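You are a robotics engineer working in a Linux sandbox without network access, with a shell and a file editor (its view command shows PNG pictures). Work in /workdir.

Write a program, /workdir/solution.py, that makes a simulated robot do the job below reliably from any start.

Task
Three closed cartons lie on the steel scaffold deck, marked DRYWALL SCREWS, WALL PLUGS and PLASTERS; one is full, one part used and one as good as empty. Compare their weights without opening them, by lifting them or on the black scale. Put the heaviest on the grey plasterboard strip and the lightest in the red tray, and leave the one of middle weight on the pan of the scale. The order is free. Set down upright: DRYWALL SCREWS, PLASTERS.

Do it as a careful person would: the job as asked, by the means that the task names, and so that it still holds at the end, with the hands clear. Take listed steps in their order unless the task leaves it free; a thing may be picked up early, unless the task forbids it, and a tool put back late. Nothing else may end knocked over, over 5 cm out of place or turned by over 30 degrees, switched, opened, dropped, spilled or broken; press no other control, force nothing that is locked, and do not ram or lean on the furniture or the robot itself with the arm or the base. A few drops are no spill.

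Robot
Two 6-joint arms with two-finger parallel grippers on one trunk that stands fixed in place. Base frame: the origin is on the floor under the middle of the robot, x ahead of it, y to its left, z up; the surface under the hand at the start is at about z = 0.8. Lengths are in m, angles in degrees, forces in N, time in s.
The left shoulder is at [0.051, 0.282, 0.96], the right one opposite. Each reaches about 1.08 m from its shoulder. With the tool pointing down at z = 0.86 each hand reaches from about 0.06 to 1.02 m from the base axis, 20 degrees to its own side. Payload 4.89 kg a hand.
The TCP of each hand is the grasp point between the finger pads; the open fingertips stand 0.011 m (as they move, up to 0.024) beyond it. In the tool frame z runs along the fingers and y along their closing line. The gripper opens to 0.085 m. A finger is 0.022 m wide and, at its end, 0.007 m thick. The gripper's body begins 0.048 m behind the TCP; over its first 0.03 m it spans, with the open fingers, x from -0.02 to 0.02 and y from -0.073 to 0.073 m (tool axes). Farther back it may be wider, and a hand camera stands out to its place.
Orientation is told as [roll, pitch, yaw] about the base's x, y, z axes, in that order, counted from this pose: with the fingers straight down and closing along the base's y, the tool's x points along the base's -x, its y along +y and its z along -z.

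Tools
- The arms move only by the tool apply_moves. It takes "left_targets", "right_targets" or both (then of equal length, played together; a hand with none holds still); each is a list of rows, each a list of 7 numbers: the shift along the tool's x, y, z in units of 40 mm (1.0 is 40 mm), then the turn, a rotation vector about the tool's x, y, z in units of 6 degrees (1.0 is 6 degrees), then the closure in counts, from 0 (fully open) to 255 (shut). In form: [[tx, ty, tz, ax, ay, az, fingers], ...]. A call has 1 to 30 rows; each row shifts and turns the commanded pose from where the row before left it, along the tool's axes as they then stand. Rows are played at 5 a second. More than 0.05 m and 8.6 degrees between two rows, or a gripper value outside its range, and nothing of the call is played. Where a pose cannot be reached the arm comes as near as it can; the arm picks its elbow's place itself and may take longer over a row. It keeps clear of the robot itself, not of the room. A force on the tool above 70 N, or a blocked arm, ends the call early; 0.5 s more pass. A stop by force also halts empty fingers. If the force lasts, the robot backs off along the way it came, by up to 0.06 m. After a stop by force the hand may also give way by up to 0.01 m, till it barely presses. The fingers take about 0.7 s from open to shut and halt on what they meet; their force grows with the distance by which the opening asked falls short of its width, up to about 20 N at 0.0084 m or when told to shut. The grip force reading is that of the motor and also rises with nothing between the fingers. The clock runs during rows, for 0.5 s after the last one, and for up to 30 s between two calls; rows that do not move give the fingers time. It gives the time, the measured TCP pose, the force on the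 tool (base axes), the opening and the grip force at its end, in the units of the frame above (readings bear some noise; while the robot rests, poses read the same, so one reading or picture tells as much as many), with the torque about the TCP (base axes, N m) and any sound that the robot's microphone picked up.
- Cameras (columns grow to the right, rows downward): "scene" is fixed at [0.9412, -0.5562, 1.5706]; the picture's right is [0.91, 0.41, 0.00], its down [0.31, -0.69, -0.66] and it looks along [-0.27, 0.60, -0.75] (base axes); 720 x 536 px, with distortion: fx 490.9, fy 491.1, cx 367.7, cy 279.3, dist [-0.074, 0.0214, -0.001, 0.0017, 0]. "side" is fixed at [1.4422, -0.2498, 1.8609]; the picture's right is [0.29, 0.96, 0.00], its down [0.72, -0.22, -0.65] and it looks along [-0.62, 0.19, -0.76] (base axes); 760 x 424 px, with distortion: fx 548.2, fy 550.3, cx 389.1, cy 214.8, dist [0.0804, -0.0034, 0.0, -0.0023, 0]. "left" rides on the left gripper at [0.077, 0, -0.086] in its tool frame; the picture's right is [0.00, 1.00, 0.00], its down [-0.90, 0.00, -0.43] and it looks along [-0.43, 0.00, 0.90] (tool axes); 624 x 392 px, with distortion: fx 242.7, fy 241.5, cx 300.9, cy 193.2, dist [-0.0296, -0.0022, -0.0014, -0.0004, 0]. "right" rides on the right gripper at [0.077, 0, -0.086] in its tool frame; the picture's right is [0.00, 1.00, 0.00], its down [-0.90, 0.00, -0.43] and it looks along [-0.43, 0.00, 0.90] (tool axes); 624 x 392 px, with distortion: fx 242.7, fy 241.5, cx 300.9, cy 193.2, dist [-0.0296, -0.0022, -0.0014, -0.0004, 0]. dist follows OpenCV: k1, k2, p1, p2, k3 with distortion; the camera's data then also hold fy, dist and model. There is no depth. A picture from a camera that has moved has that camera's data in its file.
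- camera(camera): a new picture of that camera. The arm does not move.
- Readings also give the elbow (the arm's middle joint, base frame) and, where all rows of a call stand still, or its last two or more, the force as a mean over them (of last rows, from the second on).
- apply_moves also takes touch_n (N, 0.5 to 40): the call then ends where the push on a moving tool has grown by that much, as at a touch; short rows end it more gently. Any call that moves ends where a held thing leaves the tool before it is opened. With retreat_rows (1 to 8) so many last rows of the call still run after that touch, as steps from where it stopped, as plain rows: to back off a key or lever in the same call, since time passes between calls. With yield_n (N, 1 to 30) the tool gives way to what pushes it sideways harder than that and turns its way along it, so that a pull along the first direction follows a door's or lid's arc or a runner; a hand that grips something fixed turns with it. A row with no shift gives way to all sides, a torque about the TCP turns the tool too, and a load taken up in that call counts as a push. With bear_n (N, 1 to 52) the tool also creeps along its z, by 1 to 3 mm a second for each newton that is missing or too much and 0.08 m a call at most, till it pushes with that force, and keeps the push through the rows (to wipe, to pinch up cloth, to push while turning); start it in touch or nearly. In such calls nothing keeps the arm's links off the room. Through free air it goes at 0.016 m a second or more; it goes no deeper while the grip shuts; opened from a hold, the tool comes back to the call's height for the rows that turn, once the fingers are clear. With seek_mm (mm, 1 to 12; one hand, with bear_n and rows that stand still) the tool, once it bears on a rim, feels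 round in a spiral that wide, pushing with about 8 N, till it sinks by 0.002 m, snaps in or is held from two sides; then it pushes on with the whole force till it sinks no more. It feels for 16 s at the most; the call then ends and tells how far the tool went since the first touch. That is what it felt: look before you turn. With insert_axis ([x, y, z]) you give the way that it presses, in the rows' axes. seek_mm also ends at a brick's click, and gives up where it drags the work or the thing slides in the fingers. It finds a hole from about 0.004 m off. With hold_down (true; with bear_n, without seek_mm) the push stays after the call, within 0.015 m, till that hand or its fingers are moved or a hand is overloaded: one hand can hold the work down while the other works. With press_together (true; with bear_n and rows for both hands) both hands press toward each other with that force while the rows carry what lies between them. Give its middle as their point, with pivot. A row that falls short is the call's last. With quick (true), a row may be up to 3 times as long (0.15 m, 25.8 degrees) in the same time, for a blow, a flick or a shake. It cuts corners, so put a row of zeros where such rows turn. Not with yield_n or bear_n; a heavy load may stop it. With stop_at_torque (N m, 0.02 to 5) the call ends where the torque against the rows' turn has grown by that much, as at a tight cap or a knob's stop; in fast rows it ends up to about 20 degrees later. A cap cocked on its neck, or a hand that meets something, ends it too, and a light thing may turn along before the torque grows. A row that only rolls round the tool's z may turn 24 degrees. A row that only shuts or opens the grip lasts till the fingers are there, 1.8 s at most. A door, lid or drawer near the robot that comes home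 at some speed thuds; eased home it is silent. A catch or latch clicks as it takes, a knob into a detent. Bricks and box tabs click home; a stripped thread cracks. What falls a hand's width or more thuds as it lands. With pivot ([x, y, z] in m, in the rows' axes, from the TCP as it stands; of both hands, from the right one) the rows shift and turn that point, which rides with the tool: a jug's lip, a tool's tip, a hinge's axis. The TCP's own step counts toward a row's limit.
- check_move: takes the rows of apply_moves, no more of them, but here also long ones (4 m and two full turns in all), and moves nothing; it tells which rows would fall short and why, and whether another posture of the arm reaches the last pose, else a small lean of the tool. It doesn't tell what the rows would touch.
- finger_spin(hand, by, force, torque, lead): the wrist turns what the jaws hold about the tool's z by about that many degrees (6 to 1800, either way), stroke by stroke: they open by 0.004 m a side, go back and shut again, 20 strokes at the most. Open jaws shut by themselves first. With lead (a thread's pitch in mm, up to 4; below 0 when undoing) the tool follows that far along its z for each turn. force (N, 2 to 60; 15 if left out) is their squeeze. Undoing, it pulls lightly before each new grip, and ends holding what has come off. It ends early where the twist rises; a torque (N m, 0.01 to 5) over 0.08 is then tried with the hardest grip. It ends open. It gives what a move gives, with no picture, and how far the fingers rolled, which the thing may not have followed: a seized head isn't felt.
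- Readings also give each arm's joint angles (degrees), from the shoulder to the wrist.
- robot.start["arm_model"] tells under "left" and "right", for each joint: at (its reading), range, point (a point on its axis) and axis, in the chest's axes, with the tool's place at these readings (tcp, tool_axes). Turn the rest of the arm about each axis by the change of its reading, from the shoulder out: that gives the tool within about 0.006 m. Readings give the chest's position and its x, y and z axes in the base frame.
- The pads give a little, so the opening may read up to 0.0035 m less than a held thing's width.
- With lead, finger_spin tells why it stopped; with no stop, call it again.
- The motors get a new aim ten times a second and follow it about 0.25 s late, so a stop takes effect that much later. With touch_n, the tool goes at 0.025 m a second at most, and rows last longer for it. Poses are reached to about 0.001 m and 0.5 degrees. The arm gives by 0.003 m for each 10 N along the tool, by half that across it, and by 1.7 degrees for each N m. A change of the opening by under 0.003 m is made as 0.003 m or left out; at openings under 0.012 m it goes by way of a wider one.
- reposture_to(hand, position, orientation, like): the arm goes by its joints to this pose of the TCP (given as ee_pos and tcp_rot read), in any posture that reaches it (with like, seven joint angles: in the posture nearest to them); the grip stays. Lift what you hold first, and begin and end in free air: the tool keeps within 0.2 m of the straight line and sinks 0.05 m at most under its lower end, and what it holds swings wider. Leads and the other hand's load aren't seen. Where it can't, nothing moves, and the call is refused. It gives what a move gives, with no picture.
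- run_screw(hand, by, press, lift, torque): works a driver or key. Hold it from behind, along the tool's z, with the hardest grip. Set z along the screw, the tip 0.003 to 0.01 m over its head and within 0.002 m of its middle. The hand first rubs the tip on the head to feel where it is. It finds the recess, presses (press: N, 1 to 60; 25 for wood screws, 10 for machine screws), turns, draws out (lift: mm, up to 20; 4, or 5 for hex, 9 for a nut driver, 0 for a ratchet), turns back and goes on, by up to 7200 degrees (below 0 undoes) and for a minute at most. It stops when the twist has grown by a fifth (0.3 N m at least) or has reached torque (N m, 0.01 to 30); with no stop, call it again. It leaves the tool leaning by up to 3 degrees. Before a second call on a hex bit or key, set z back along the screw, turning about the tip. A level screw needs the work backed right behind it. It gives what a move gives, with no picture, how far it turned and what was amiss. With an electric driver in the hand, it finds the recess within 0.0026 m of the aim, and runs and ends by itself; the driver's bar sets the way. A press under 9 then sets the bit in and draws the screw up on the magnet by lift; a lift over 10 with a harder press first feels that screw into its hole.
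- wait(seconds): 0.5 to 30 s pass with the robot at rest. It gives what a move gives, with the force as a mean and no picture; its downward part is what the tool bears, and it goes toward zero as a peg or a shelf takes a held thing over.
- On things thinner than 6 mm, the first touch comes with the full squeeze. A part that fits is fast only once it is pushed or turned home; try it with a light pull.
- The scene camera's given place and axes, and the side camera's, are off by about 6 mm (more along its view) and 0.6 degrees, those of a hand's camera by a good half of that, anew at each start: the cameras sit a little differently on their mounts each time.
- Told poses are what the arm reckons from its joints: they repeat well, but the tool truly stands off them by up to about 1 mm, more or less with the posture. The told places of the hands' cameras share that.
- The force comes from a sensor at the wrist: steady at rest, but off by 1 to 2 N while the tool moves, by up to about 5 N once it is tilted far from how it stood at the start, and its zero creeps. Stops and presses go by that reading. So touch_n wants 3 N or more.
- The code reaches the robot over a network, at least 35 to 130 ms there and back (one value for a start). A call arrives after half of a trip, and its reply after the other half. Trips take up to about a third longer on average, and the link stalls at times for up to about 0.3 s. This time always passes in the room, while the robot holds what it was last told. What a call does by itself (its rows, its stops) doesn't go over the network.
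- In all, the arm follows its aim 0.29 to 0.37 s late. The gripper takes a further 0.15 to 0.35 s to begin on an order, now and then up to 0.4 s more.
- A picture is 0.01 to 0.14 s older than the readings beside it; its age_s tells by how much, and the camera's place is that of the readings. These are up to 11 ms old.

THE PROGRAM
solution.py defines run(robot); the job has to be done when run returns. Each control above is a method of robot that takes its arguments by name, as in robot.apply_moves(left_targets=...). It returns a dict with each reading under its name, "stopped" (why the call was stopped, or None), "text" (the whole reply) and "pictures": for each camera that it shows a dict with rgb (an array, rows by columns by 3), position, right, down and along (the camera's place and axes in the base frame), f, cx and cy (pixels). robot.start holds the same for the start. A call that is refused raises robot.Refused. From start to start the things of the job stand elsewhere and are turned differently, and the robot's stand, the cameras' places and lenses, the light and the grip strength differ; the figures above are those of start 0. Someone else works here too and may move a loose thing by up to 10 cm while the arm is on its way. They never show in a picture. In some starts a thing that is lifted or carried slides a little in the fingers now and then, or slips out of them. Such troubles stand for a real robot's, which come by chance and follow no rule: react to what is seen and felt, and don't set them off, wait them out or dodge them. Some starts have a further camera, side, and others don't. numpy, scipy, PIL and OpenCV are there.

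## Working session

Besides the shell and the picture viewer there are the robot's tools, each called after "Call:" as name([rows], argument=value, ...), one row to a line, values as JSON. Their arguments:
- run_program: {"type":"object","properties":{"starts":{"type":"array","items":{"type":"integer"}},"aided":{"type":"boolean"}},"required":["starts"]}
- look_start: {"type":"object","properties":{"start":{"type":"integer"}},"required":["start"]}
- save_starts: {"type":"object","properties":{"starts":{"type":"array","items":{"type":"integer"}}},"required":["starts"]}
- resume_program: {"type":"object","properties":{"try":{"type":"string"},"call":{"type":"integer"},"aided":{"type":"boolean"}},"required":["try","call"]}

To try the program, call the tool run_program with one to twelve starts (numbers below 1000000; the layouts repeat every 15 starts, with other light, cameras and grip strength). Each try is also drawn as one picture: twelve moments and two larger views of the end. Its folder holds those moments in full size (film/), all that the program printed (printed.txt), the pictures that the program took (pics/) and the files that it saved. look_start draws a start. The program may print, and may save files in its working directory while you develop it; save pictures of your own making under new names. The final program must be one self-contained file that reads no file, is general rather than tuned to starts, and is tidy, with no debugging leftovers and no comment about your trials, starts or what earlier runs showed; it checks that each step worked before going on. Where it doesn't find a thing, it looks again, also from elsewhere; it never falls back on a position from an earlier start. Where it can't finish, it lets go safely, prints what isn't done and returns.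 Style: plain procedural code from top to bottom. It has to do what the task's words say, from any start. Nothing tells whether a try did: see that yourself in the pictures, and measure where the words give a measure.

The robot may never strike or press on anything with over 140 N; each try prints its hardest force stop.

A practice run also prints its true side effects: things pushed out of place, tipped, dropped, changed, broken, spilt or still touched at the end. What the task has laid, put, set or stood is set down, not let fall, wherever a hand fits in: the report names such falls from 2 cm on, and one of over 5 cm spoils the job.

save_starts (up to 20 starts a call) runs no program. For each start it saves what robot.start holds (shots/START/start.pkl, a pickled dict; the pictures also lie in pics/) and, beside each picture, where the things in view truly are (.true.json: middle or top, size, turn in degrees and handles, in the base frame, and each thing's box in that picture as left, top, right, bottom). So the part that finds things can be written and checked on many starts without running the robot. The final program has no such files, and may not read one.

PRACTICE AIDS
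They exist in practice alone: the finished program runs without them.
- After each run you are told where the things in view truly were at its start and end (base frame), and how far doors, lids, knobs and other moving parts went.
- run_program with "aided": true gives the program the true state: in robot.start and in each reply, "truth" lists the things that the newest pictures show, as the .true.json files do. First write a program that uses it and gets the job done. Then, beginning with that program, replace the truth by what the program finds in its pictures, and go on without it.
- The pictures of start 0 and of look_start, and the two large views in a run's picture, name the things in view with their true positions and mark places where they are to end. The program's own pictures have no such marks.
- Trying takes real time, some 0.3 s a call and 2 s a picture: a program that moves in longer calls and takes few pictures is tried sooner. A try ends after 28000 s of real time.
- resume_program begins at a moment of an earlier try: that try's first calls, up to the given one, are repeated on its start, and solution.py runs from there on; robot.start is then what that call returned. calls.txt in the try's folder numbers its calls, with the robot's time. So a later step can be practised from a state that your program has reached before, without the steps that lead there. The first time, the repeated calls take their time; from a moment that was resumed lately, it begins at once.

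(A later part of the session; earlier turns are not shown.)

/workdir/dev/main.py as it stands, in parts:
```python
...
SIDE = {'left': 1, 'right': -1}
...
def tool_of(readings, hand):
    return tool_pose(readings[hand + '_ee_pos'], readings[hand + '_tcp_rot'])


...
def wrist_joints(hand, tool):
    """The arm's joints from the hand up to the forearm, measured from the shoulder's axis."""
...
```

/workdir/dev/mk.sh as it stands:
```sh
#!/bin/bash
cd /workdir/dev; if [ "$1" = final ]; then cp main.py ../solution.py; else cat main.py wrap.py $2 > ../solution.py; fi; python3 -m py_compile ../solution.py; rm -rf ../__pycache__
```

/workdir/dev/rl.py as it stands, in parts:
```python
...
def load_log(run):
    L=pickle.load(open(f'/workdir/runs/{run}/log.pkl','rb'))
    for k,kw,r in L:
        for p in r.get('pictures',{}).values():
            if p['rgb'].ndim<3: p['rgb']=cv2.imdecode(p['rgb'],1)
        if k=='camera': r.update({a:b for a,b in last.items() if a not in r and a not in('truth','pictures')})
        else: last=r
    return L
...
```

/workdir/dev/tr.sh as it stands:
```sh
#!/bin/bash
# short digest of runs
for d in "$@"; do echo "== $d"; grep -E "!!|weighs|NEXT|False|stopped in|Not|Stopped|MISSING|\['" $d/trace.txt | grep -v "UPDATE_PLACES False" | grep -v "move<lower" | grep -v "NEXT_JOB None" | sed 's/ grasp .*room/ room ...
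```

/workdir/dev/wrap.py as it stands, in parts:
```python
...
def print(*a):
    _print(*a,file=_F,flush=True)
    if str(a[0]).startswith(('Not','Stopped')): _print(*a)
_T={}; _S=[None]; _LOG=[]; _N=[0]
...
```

```bash
cd /workdir/dev; sed -i "s/if str(a\[0\]).startswith(('Not','Stopped')): _print(\*a)/if str(a[0]).startswith(('Not','Stopped')): _print(*a)/" wrap.py; ./mk.sh dev
```

```text
(no output)
```

Call:
run_program(starts=[39,42,46], aided=true)

```text
start 39: the program ran to its end; ended at 520 s after 246 calls; force stops 0; side effects: none; picture: runs/008_start39/film.png
truly, at the start (base frame, m): drywall screw box middle [0.566, -0.026, 0.84], turned -164.0 degrees; plasterboard strip middle [0.823, -0.022, 0.81], turned -122.0 degrees; plaster box middle [0.79, 0.201, 0.83], turned -31.0 degrees; reject tray middle [0.83, -0.29, 0.825], turned 0.0 degrees; wall plug box middle [0.656, -0.186, 0.83], turned -100.0 degrees; bench scale pan top [0.62, 0.288, 0.818], turned 0.0 degrees; angle grinder switch middle [0.544, -0.448, 0.877], turned to -0.0 degrees (shut 0.0, open 60.0); bench scale middle [0.62, 0.27, 0.809], turned 0.0 degrees; grinder wheel middle [0.635, -0.348, 0.851], turned to -0.0 degrees (shut 0.0, open 360.0); bench scale tare button middle [0.675, 0.184, 0.819], slid to -0.0 (shut 0.0, open 0.002); angle grinder middle [0.546, -0.467, 0.836], turned 67.0 degrees; cordless screwdriver chuck middle [0.746, 0.428, 0.824], turned to -0.0 degrees (shut 0.0, open 360.0); battery pack middle [0.486, -0.573, 0.845], turned 67.0 degrees; screwdriver direction switch middle [0.818, 0.381, 0.855], turned to -0.0 degrees (shut 0.0, open 60.0)
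truly, at the end (base frame, m): drywall screw box middle [0.823, -0.023, 0.856], turned -121.0 degrees; plasterboard strip middle [0.823, -0.022, 0.81], turned -122.0 degrees; plaster box middle [0.823, -0.289, 0.834], turned 1.0 degrees; reject tray middle [0.83, -0.29, 0.825], turned 0.0 degrees; wall plug box middle [0.624, 0.289, 0.848], turned -90.0 degrees; bench scale pan top [0.62, 0.288, 0.818], turned 0.0 degrees; grinder wheel middle [0.635, -0.348, 0.851], turned to -0.0 degrees (shut 0.0, open 360.0); bench scale middle [0.62, 0.27, 0.809], turned 0.0 degrees; bench scale tare button middle [0.675, 0.184, 0.819], slid to -0.0 (shut 0.0, open 0.002); angle grinder switch middle [0.544, -0.448, 0.877], turned to -0.0 degrees (shut 0.0, open 60.0); angle grinder middle [0.546, -0.467, 0.836], turned 67.0 degrees; screwdriver direction switch middle [0.818, 0.381, 0.855], turned to -0.0 degrees (shut 0.0, open 60.0); cordless screwdriver chuck middle [0.746, 0.428, 0.824], turned to -0.0 degrees (shut 0.0, open 360.0); steel square middle [0.81, -0.114, 0.802], turned -22.0 degrees
truly, parts that move: angle grinder switch turns from 0 (shut) to 60 (open) degrees: -0 at the start, -0 to -0 on the way, -0 at the end; grinder wheel turns from 0 (shut) to 360 (open) degrees: -0 at the start, -0 to -0 on the way, -0 at the end; bench scale tare button slides from 0 (shut) to 2 (open) mm: -0 at the start, -0 to -0 on the way, -0 at the end; cordless screwdriver chuck turns from 0 (shut) to 360 (open) degrees: -0 at the start, -0 to -0 on the way, -0 at the end; screwdriver direction switch turns from 0 (shut) to 60 (open) degrees: -0 at the start, -0 to -0 on the way, -0 at the end; cordless screwdriver run button slides from 0 (shut) to 4 (open) mm: -0 at the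 start, -0 to -0 on the way, -0 at the end; pack A catch turns from 0 (shut) to 28 (open) degrees: -0 at the start, -0 to -0 on the way, -0 at the end

start 42: the program ran to its end; ended at 380 s after 193 calls; force stops 0; side effects: none; picture: runs/008_start42/film.png
truly, at the start (base frame, m): drywall screw box middle [0.603, -0.026, 0.84], turned 33.0 degrees; plasterboard strip middle [0.873, -0.072, 0.81], turned -122.0 degrees; plaster box middle [0.825, 0.139, 0.83], turned 97.0 degrees; reject tray middle [0.827, -0.348, 0.825], turned 179.0 degrees; wall plug box middle [0.574, -0.202, 0.83], turned 89.0 degrees; bench scale pan top [0.67, 0.238, 0.818], turned 0.0 degrees; grinder wheel middle [0.685, -0.398, 0.851], turned to -0.0 degrees (shut 0.0, open 360.0); bench scale middle [0.67, 0.22, 0.809], turned 0.0 degrees; angle grinder switch middle [0.594, -0.498, 0.877], turned to -0.0 degrees (shut 0.0, open 60.0); bench scale tare button middle [0.725, 0.134, 0.819], slid to -0.0 (shut 0.0, open 0.002); angle grinder middle [0.596, -0.517, 0.836], turned 67.0 degrees; cordless screwdriver chuck middle [0.796, 0.378, 0.824], turned to -0.0 degrees (shut 0.0, open 360.0); steel square middle [0.86, -0.164, 0.802], turned -22.0 degrees; screwdriver direction switch middle [0.868, 0.331, 0.855], turned to -0.0 degrees (shut 0.0, open 60.0); battery pack middle [0.536, -0.623, 0.845], turned 67.0 degrees
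truly, at the end (base frame, m): drywall screw box middle [0.872, -0.072, 0.856], turned 60.0 degrees; plasterboard strip middle [0.873, -0.072, 0.81], turned -122.0 degrees; plaster box middle [0.823, -0.35, 0.834], turned 89.0 degrees; reject tray middle [0.827, -0.348, 0.825], turned 179.0 degrees; wall plug box middle [0.671, 0.238, 0.848], turned 90.0 degrees; bench scale middle [0.67, 0.22, 0.809], turned 0.0 degrees; grinder wheel middle [0.685, -0.398, 0.851], turned to -0.0 degrees (shut 0.0, open 360.0); bench scale tare button middle [0.725, 0.134, 0.819], slid to -0.0 (shut 0.0, open 0.002); angle grinder switch middle [0.594, -0.498, 0.877], turned to -0.0 degrees (shut 0.0, open 60.0); angle grinder middle [0.596, -0.517, 0.836], turned 67.0 degrees; cordless screwdriver chuck middle [0.796, 0.378, 0.824], turned to -0.0 degrees (shut 0.0, open 360.0); screwdriver direction switch middle [0.868, 0.331, 0.855], turned to -0.0 degrees (shut 0.0, open 60.0)
truly, parts that move: grinder wheel turns from 0 (shut) to 360 (open) degrees: -0 at the start, -0 to -0 on the way, -0 at the end; angle grinder switch turns from 0 (shut) to 60 (open) degrees: -0 at the start, -0 to -0 on the way, -0 at the end; bench scale tare button slides from 0 (shut) to 2 (open) mm: -0 at the start, -0 to -0 on the way, -0 at the end; cordless screwdriver chuck turns from 0 (shut) to 360 (open) degrees: -0 at the start, -0 to -0 on the way, -0 at the end; screwdriver direction switch turns from 0 (shut) to 60 (open) degrees: -0 at the start, -0 to -0 on the way, -0 at the end; cordless screwdriver run button slides from 0 (shut) to 4 (open) mm: -0 at the start, -0 to -0 on the way, -0 at the end; pack A catch turns from 0 (shut) to 28 (open) degrees: -0 at the start, -0 to -0 on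 the way, -0 at the end

start 46: the program ran to its end; ended at 253 s after 141 calls; force stops 0; side effects: none; picture: runs/008_start46/film.png
truly, at the start (base frame, m): drywall screw box middle [0.64, 0.02, 0.84], turned 0.0 degrees; plasterboard strip middle [0.873, 0.028, 0.81], turned -122.0 degrees; plaster box middle [0.58, 0.119, 0.83], turned 35.0 degrees; reject tray middle [0.88, -0.24, 0.825], turned 0.0 degrees; wall plug box middle [0.696, -0.095, 0.83], turned -3.0 degrees; bench scale pan top [0.67, 0.338, 0.818], turned 0.0 degrees; grinder wheel middle [0.685, -0.298, 0.851], turned to -0.0 degrees (shut 0.0, open 360.0); angle grinder switch middle [0.594, -0.398, 0.877], turned to -0.0 degrees (shut 0.0, open 60.0); angle grinder middle [0.596, -0.417, 0.836], turned 67.0 degrees; grinding disc middle [0.772, -0.427, 0.803], turned 30.0 degrees; battery pack middle [0.536, -0.523, 0.845], turned 67.0 degrees; bench scale middle [0.67, 0.32, 0.809], turned 0.0 degrees; tape measure middle [0.905, -0.454, 0.818], turned -40.0 degrees; pack A catch middle [0.516, -0.572, 0.844], turned to -0.0 degrees (shut 0.0, open 28.0); bench scale tare button middle [0.725, 0.234, 0.819], slid to -0.0 (shut 0.0, open 0.002); steel square middle [0.86, -0.064, 0.802], turned -22.0 degrees
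truly, at the end (base frame, m): drywall screw box middle [0.875, 0.029, 0.856], turned 59.0 degrees; plasterboard strip middle [0.873, 0.028, 0.81], turned -122.0 degrees; plaster box middle [0.885, -0.241, 0.834], turned 0.0 degrees; reject tray middle [0.88, -0.24, 0.825], turned 0.0 degrees; wall plug box middle [0.673, 0.339, 0.848], turned 0.0 degrees; bench scale pan top [0.67, 0.338, 0.818], turned 0.0 degrees; angle grinder switch middle [0.594, -0.398, 0.877], turned to -0.0 degrees (shut 0.0, open 60.0); grinder wheel middle [0.685, -0.298, 0.851], turned to -0.0 degrees (shut 0.0, open 360.0); angle grinder middle [0.596, -0.417, 0.836], turned 67.0 degrees; bench scale middle [0.67, 0.32, 0.809], turned 0.0 degrees; bench scale tare button middle [0.725, 0.234, 0.819], slid to -0.0 (shut 0.0, open 0.002); battery pack middle [0.536, -0.523, 0.845], turned 67.0 degrees
truly, parts that move: grinder wheel turns from 0 (shut) to 360 (open) degrees: -0 at the start, -0 to -0 on the way, -0 at the end; angle grinder switch turns from 0 (shut) to 60 (open) degrees: -0 at the start, -0 to -0 on the way, -0 at the end; pack A catch turns from 0 (shut) to 28 (open) degrees: -0 at the start, -0 to -0 on the way, -0 at the end; bench scale tare button slides from 0 (shut) to 2 (open) mm: -0 at the start, -0 to -0 on the way, -0 at the end; cordless screwdriver chuck turns from 0 (shut) to 360 (open) degrees: -0 at the start, -0 to -0 on the way, -0 at the end; screwdriver direction switch turns from 0 (shut) to 60 (open) degrees: -0 at the start, -0 to -0 on the way, -0 at the end; cordless screwdriver run button slides from 0 (shut) to 4 (open) mm: -0 at the start, -0 to -0 on the way, -0 at the end
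```

```bash
cd /workdir; dev/tr.sh runs/008_start39 runs/008_start42 runs/008_start46
```

```text
== runs/008_start39
SCREWS right -> None goal [ 0.567 -0.026  0.84 ] tool [ 0.  0. 16.] cost 0.04 room 0.0345 0.1s
SCREWS weighs 10.5 N
WALL PLUGS right -> None goal [ 0.654 -0.186  0.83 ] tool [ 0.  0. 80.] cost 0.20 room 0.0145 0.0s
WALL PLUGS weighs 5.0 N
PLASTERS left -> None goal [0.791 0.2   0.83 ] tool [  0.   0. -31.] cost 0.28 room 0.0158 0.0s
PLASTERS weighs 0.7 N
SCREWS left -> strip goal [ 0.823 -0.023  0.856] tool [ 0.  0. 59.] cost 0.44 room 0.0345 0.1s
  81 150.3 l move<travel<put_down [0.568, -0.0273, 0.9403] [0.2, 0.0, 15.7] F [0.0, 0.8, 0.2] w 0.0677 0.0 held [-0. -0. 90.] tilt 0 stopped in row 7 (left hand): the held thing left the tool; the com
PUT_DOWN False 0.0s
SCREWS left -> strip goal [ 0.823 -0.023  0.856] tool [ 0.  0. 59.] cost 0.44 room 0.0345 0.1s
   !! moved SCREWS [0.568, -0.027, 0.84] -164.0 -> [0.619, -0.07, 0.84] -162.0 0 apply_moves
LOOK_CLOSELY False DRYWAL [-50.7  41.6   0. ] y-2.6 t0/0 | WALL P [-1.1 -0.3  0. ] y-0.1 t0/0 | PLASTE [-0.8 -3.5  0. ] y-0.7 t0/0 0.3s
APPROACH False 21.0s
WALL PLUGS left -> scale goal [0.622 0.288 0.848] tool [ 0.  0. 90.] cost 2.71 room 0.0145 0.1s
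SCREWS left -> strip goal [ 0.823 -0.023  0.856] tool [ 0.  0. 59.] cost 0.39 room 0.0345 0.1s
PLASTERS left -> None goal [0.747 0.129 0.83 ] tool [  0.   0. -30.] cost 10.16 room 0.0158 0.2s
  155 307.6 l move<travel<put_down [0.7903, 0.2004, 0.9469] [0.4, 0.1, -31.5] F [0.3, -0.6, -1.0] w 0.0364 0.0 held [ -3.  54. 120.] tilt 87 stopped in row 8 (left hand): the held thing left the tool;
PUT_DOWN False 0.0s
PLASTERS left -> None goal [0.707 0.129 0.84 ] tool [  0.  45. -60.] cost 22.70 room 0.0045 0.8s
  177 362.7 l move<travel<put_down [0.8273, 0.2398, 0.954] [-0.4, -45.0, -44.0] F [0.3, -0.2, -0.3] w 0.0564 0.1 held [ 57.  -2. 119.] tilt 90 stopped in row 8 (left hand): the held thing left the too
PUT_DOWN False 0.0s
PLASTERS left -> None goal [0.707 0.129 0.84 ] tool [  0.  45. -60.] cost 21.43 room 0.0092 0.9s
PLASTERS left -> red tray goal [ 0.82  -0.291  0.835] tool [ -0. -45.   0.] cost 8.51 room 0.0450 0.1s
   !! moved PLASTERS [0.707, 0.132, 0.84] -159.0 -> [0.707, 0.131, 0.84] 116.0 90 apply_moves
== runs/008_start42
SCREWS right -> None goal [ 0.6   -0.027  0.84 ] tool [ 0.  0. 33.] cost 0.08 room 0.0345 0.1s
SCREWS weighs 10.8 N
WALL PLUGS right -> None goal [ 0.572 -0.203  0.83 ] tool [ 0.  0. 88.] cost 0.22 room 0.0145 0.0s
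   !! moved WALL PLUGS [0.574, -0.202, 0.83] 89.0 -> [0.646, -0.15, 0.83] 89.0 0 apply_moves
LOOK_CLOSELY False WALL P [-71.5 -55.4   0. ] y-0.7 t0/0 | DRYWAL [-1.2 -1.5  0. ] y-0.4 t0/0 | PLASTE [-1.5 -1.8  0. ] y-0.3 t0/0 0.3s
APPROACH False 11.1s
WALL PLUGS right -> None goal [ 0.644 -0.151  0.83 ] tool [ 0.  0. 88.] cost 0.22 room 0.0145 0.0s
WALL PLUGS weighs 5.1 N
PLASTERS left -> None goal [0.824 0.137 0.83 ] tool [  0.   0. -83.] cost 0.41 room 0.0158 0.0s
PLASTERS weighs 0.1 N
WALL PLUGS left -> scale goal [0.669 0.238 0.848] tool [ 0.  0. 90.] cost 2.62 room 0.0145 0.1s
SCREWS right -> strip goal [ 0.87  -0.073  0.856] tool [ 0.  0. 60.] cost 0.64 room 0.0345 0.1s
  118 229.1 r move<travel<put_down [0.6026, -0.0281, 0.9395] [-0.1, 0.2, 32.8] F [-0.1, 0.0, 0.0] w 0.0644 0.1 held [-2. -1. 89.] tilt 0 stopped in row 7 (right hand): the held thing left the tool; th
PUT_DOWN False 0.0s
SCREWS right -> strip goal [ 0.87  -0.073  0.856] tool [ 0.  0. 60.] cost 0.44 room 0.0345 0.1s
PLASTERS right -> red tray goal [ 0.823 -0.35   0.835] tool [  0.  30. -91.] cost 5.12 room 0.0209 0.1s
  152 304.1 r move<travel<approach [0.8654, -0.056, 0.9488] [-0.3, 2.4, 47.3] F [-0.8, -0.1, 0.4] w 0.0851 0.1   ['right hand out of reach, approached as far as the arm can: row 4 (row 4: joint 3 at i
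LOOK_CLOSELY False PLASTE [-1.4 -1.9  0. ] y-0.5 t0/0 | DRYWAL [-0.7 -1.6  0. ] y-0.3 t0/1 | WALL P [-2.1 -2.2  0. ] y-0.7 t0/0 0.2s
APPROACH False 11.1s
PLASTERS right -> red tray goal [ 0.823 -0.35   0.835] tool [  0.  30. -91.] cost 5.12 room 0.0209 0.1s
== runs/008_start46
SCREWS right -> None goal [0.641 0.019 0.84 ] tool [ 0.  0. -1.] cost 0.00 room 0.0161 0.1s
SCREWS weighs 10.6 N
PLASTERS right -> None goal [0.58  0.119 0.83 ] tool [ 0.  0. 34.] cost 0.89 room 0.0108 0.0s
PLASTERS weighs 0.0 N
WALL PLUGS right -> None goal [ 0.694 -0.096  0.83 ] tool [ 0.  0. -4.] cost 1.45 room 0.0075 0.0s
WALL PLUGS weighs 4.8 N
SCREWS right -> strip goal [0.873 0.027 0.856] tool [  0. -15.  59.] cost 1.44 room 0.0171 0.1s
WALL PLUGS left -> scale goal [0.672 0.339 0.848] tool [ 0.  0. -0.] cost 0.66 room 0.0145 0.1s
PLASTERS right -> red tray goal [ 0.882 -0.241  0.835] tool [0. 0. 0.] cost 0.87 room 0.0158 0.0s
```

```bash
cd /workdir; sed -n '/^  155 /,$p' runs/008_start39/trace.txt | grep -v go_to_station | cut -c1-190 | head -80; cd dev; python3 - <<'E'
from rl import *
L=load_log('008_start42'); r=L[152][2]; print(r['text'][:700]); print(np.linalg.norm(wrist_joints('right',tool_of(r,'right'))[2]), r['right_joint angles'])
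for run in ('008_start42','008_start39','008_start46'):
    L=load_log(run)
    for h in SIDE:
        a=[(round(float(np.linalg.norm(wrist_joints(h,tool_of(r,h))[2])),4),r[h+'_joint angles'][3]) for k,kw,r in L if k=='apply_moves']
        print(run,h,sorted(set(a))[-3:])
E
```

```text
  155 307.6 l move<travel<put_down [0.7903, 0.2004, 0.9469] [0.4, 0.1, -31.5] F [0.3, -0.6, -1.0] w 0.0364 0.0 held [ -3.  54. 120.] tilt 87 stopped in row 8 (left hand): the held thing left
PUT_DOWN False 0.0s
  156 308.9 l set_jaws<let_go<do_job [0.7904, 0.2004, 0.947] [0.4, 0.1, -31.5] F [0.5, -0.7, -1.0] w 0.0544 0.1 held [ -2.  55. 122.] tilt 90  
  157 310.9 l move<let_go<do_job [0.7899, 0.1997, 1.0127] [0.4, 0.1, -31.5] F [0.4, -0.2, -1.2] w 0.0544 0.1   
SURVEY DRYWAL [0.8 0.5 0. ] y0.9 t0/1 | WALL P [ 1.1 -2.1  0. ] y0.2 t0/0 | PLASTE [ 2.4 -1.6  0. ] y-0.2 t90/90 | plaste [-0.5 -1.1 -2. ] y1.3 t0/1 | scale [2.1 0.1 0. ] y0.2 t0/0 | red tr 
NEXT_JOB PLASTERS left -> None goal [0.707 0.129 0.84 ] tool [  0.  45. -60.] cost 22.70 grasp [ 0.008 -0.009  0.   ] room 0.0045 0.8s
  169 348.6 l move<travel<approach [0.8288, 0.2395, 0.9303] [0.3, -45.0, -44.5] F [0.7, 0.6, 0.4] w 0.0853 0.0   
LOOK_CLOSELY True PLASTE [ 1.6 -1.9  0. ] y-0.2 t90/90 | DRYWAL [0.8 0.5 0. ] y0.9 t0/1 | WALL P [ 1.1 -2.1  0. ] y0.2 t0/0 0.1s
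  171 352.0 l move<approach [0.8285, 0.2395, 0.8715] [0.3, -45.0, -44.5] F [0.4, 0.3, 0.4] w 0.0745 0.1   
LOOK_CLOSELY True PLASTE [ 1.  -1.2  0. ] y-0.2 t90/90 | DRYWAL [0.8 0.5 0. ] y0.9 t0/1 | WALL P [ 1.1 -2.1  0. ] y0.2 t0/0 0.1s
  173 353.6 l move<pick_up [0.8276, 0.2402, 0.8716] [-0.4, -45.0, -43.5] F [1.2, 0.6, -0.1] w 0.0745 0.0   
  174 357.8 l move<pick_up [0.8276, 0.2401, 0.83] [-0.5, -45.0, -44.0] F [0.8, 0.4, -0.3] w 0.0745 0.0   
  175 359.2 l load_on<pick_up [0.8275, 0.2401, 0.83] [-0.5, -45.0, -44.0] F [0.5, 0.4, -0.7] w 0.0745 0.0   
  176 360.4 l set_jaws<pick_up [0.8275, 0.2401, 0.8301] [-0.5, -45.0, -44.0] F [0.5, 0.6, -0.2] w 0.0592 7.0   
  177 362.7 l move<travel<put_down [0.8273, 0.2398, 0.954] [-0.4, -45.0, -44.0] F [0.3, -0.2, -0.3] w 0.0564 0.1 held [ 57.  -2. 119.] tilt 90 stopped in row 8 (left hand): the held thing le
PUT_DOWN False 0.0s
  178 363.9 l set_jaws<let_go<do_job [0.8274, 0.2399, 0.9539] [-0.4, -45.0, -44.0] F [0.4, -0.2, -0.3] w 0.0748 0.0 held [ 57.  -2. 119.] tilt 90  
  179 366.0 l move<let_go<do_job [0.8274, 0.2398, 1.0189] [-0.5, -45.0, -44.0] F [0.2, -0.2, 0.6] w 0.0748 0.0   
SURVEY DRYWAL [0.6 0.4 0. ] y0.9 t0/1 | WALL P [ 1.4 -1.9  0. ] y-0.1 t0/0 | PLASTE [ 1.2 -1.4  0. ] y-0.2 t90/90 | plaste [-0.5 -1.1 -2. ] y1.3 t0/1 | scale [2.1 0.1 0. ] y0.2 t0/0 | red tr
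NEXT_JOB PLASTERS left -> None goal [0.707 0.129 0.84 ] tool [  0.  45. -60.] cost 21.43 grasp [ 0.    -0.009  0.   ] room 0.0092 0.9s
  191 407.2 l move<travel<approach [0.852, 0.2101, 0.9306] [-0.1, -45.2, -47.3] F [-0.2, 0.4, -0.7] w 0.0853 0.0   
LOOK_CLOSELY True PLASTE [ 1.2 -1.1  0. ] y-0.5 t90/90 | DRYWAL [0.6 0.4 0. ] y0.9 t0/1 | WALL P [ 1.4 -1.9  0. ] y-0.1 t0/0 0.1s
  193 410.5 l move<approach [0.852, 0.2124, 0.8721] [-0.1, -44.7, -47.2] F [0.6, -0.1, 0.2] w 0.0745 0.0   
LOOK_CLOSELY True PLASTE [ 0.6 -0.5  0. ] y-0.5 t90/90 | DRYWAL [0.6 0.4 0. ] y0.9 t0/1 | WALL P [ 1.4 -1.9  0. ] y-0.1 t0/0 0.1s
  195 412.1 l move<pick_up [0.852, 0.2124, 0.8721] [0.0, -45.2, -47.8] F [1.1, 0.1, 0.1] w 0.0745 0.1   
  196 416.4 l move<pick_up [0.8515, 0.2123, 0.8295] [-0.1, -45.2, -47.3] F [0.2, 0.9, -0.3] w 0.0745 0.1   
  197 417.7 l load_on<pick_up [0.8516, 0.2123, 0.8296] [-0.1, -45.2, -47.3] F [0.1, 1.0, 0.1] w 0.0745 0.0   
  198 418.9 l set_jaws<pick_up [0.8516, 0.2124, 0.8297] [-0.1, -45.1, -47.3] F [0.4, 0.9, 0.1] w 0.0595 7.3   
  199 421.4 l move<travel<put_down [0.8518, 0.2125, 0.9607] [0.0, -45.2, -47.3] F [1.3, 0.6, -0.9] w 0.0595 6.9 held [1. 0. 0.] tilt 90  
  200 425.4 l move<travel<put_down [0.7113, 0.1218, 0.9603] [-0.1, 45.3, -60.4] F [2.0, -0.7, -1.5] w 0.0595 6.4 held [0. 1. 1.] tilt 90  
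  201 431.1 l move<lower [0.7115, 0.1225, 0.8547] [-0.1, 45.3, -60.4] F [1.3, -0.6, 0.0] w 0.0595 6.8 held [0. 0. 0.] tilt 90  
  202 433.9 l move<lower [0.7115, 0.1225, 0.8396] [-0.1, 45.3, -60.4] F [2.1, -0.4, 0.0] w 0.0595 6.6 held [1. 1. 1.] tilt 90 stopped in row 11 (left hand): the force on the tool changed by 
LOWER -0.0004 0.0s
  203 435.1 l set_jaws<let_go<do_job [0.7115, 0.1225, 0.8396] [-0.1, 45.3, -60.4] F [1.8, -0.5, 0.3] w 0.0741 0.1 held [1. 1. 1.] tilt 90  
  204 437.2 l move<let_go<do_job [0.7115, 0.122, 0.9052] [-0.1, 45.3, -60.4] F [1.3, -1.5, 0.5] w 0.0741 0.1   
SURVEY DRYWAL [0.6 0.6 0. ] y0.9 t0/1 | WALL P [ 1.9 -1.7  0. ] y-0.2 t0/0 | PLASTE [-0.  -0.9  0. ] y-35.6 t90/90 | plaste [-0.5 -1.1 -2. ] y1.3 t0/1 | scale [2.1 0.1 0. ] y0.2 t0/0 | red t
NEXT_JOB PLASTERS left -> red tray goal [ 0.82  -0.291  0.835] tool [ -0. -45.   0.] cost 8.51 grasp [-0.047  0.     0.008] room 0.0450 0.1s
  217 475.6 l move<travel<approach [0.7144, 0.1347, 0.9581] [-0.4, 44.9, 29.9] F [0.2, -0.7, 0.6] w 0.0847 0.2   
LOOK_CLOSELY True PLASTE [-0.  -0.9  0. ] y-35.6 t90/90 | DRYWAL [-1.   1.2  0. ] y1.3 t0/1 | WALL P [ 1.6 -2.   0. ] y-0.0 t0/0 0.1s
  219 478.6 l move<approach [0.7135, 0.135, 0.9122] [0.2, 45.1, 30.4] F [0.5, -1.2, 0.0] w 0.0541 0.1   
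LOOK_CLOSELY True PLASTE [-0.  -0.9  0. ] y-35.6 t90/90 | DRYWAL [-0.6  3.2  0. ] y1.7 t0/1 | WALL P [ 1.8 -2.6  0. ] y-0.4 t0/0 0.2s
  221 480.2 l move<pick_up [0.7135, 0.135, 0.9123] [0.2, 45.1, 30.4] F [0.6, -1.5, 0.0] w 0.0541 0.0   
  222 483.2 l move<pick_up [0.7145, 0.1356, 0.8882] [-0.4, 44.9, 29.9] F [0.9, -0.6, 0.6] w 0.0541 0.2   
  223 484.6 l load_on<pick_up [0.7145, 0.1356, 0.8882] [-0.4, 44.9, 29.9] F [0.9, -0.6, 0.3] w 0.0541 0.0   
   !! moved PLASTERS [0.707, 0.132, 0.84] -159.0 -> [0.707, 0.131, 0.84] 116.0 90 apply_moves
  224 485.8 l set_jaws<pick_up [0.7145, 0.1355, 0.8883] [-0.4, 44.9, 29.4] F [0.9, -0.9, 0.4] w 0.0394 9.0   
  225 488.1 l move<travel<put_down [0.7149, 0.1354, 1.0057] [-0.4, 44.9, 29.4] F [0.1, -0.1, -1.1] w 0.0394 8.7 held [-0.  0.  2.] tilt 90  
  226 492.6 l move<travel<put_down [0.7728, -0.2888, 1.0061] [-0.2, -44.9, 0.4] F [0.4, 0.7, -0.4] w 0.0394 8.6 held [-1.  1.  2.] tilt 0  
UPDATE_PLACES False red tr [ 0.4 -0.7  0. ] y0.3 t0/0 0.2s
  230 499.8 l move<lower [0.7742, -0.29, 0.8628] [-0.2, -44.9, 0.5] F [1.0, -0.2, -0.6] w 0.0394 8.3 held [-0.  1.  1.] tilt 0  
  231 501.0 l move<lower [0.7742, -0.2899, 0.8581] [-0.2, -44.9, 0.5] F [1.1, 0.4, -0.3] w 0.0394 8.8 held [-1.  1.  1.] tilt 0  
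  232 503.9 l move<lower [0.7743, -0.2899, 0.8427] [-0.2, -45.0, 0.4] F [1.2, 0.4, 0.6] w 0.0394 9.1 held [-0.  1.  1.] tilt 0 stopped in row 12 (left hand): the force on the tool changed by
LOWER -0.0003 0.0s
  233 505.1 l set_jaws<let_go<do_job [0.7743, -0.2899, 0.8427] [-0.2, -45.0, 0.4] F [1.1, 0.6, 0.1] w 0.0541 0.1 held [-0.  1.  1.] tilt 0  
  234 507.2 l move<let_go<do_job [0.7741, -0.2899, 0.9076] [-0.2, -45.0, 0.4] F [1.1, 0.2, 0.3] w 0.0541 0.0   
LOOK_CLOSELY True PLASTE [ 1.  -0.3  1. ] y-0.5 t0/0 | DRYWAL [-0.6  3.2  0. ] y1.7 t0/1 | WALL P [ 1.8 -2.6  0. ] y-0.4 t0/0 0.2s
NEXT_JOB None 0.0s
SURVEY DRYWAL [0.9 0.6 0. ] y0.9 t0/1 | WALL P [ 1.5 -1.7  0. ] y0.0 t0/0 | PLASTE [-2.9 -0.7  1. ] y-0.8 t0/0 | plaste [-0.5 -1.1 -2. ] y1.3 t0/1 | scale [2.1 0.1 0. ] y0.2 t0/0 | red tr [ 
NEXT_JOB None 0.0s
Done: DRYWALL SCREWS to the plasterboard strip
Done: WALL PLUGS to the scale
Done: PLASTERS to the red tray
time_s: 304.1
left_ee_pos: [0.5589, 0.4599, 1.0594]
left_tcp_rot: [-0.1, 0.0, 0.1]
left_ft_force: [-0.4, -0.2, 0.4]
left_torque: [0.01, -0.02, -0.01]
left_width: 0.0851
left_grasp_force: 0.0
left_joint angles: [-20.1, -0.1, 0.0, 102.4, 102.3, 89.9, -20.0]
left_elbow: [0.062, 0.4129, 1.385]
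right_ee_pos: [0.8654, -0.056, 0.9488]
right_tcp_rot: [-0.3, 2.4, 47.3]
right_ft_force: [-0.8, -0.1, 0.4]
right_torque: [0.01, -0.12, 0.0]
right_width: 0.0851
right_grasp_force: 0.1
right_joint angles: [16.0, 71.8, 0.0, 3.3, 73.3, 91.5, -31.3]
right_elbow: [0.4461, -0.302, 1.093]
right hand out of reach, approached as far as the arm can: row 4 (row 4: joint 3 at its end (1 is at the shoulder); short by 0.0
0.8169737951811926 [16.0, 71.8, 0.0, 3.3, 73.3, 91.5, -31.3]
008_start42 left [(0.7517, 46.1), (0.7517, 46.2), (0.7522, 46.1)]
008_start42 right [(0.8053, 19.3), (0.8102, 15.4), (0.817, 3.3)]
008_start39 left [(0.8077, 17.4), (0.8095, 15.7), (0.8169, 2.6)]
008_start39 right [(0.7517, 46.2), (0.7518, 46.2), (0.7521, 46.1)]
008_start46 left [(0.752, 46.1), (0.7521, 46.1), (0.7521, 46.2)]
008_start46 right [(0.7882, 30.6), (0.7893, 30.1), (0.7907, 29.2)]
```

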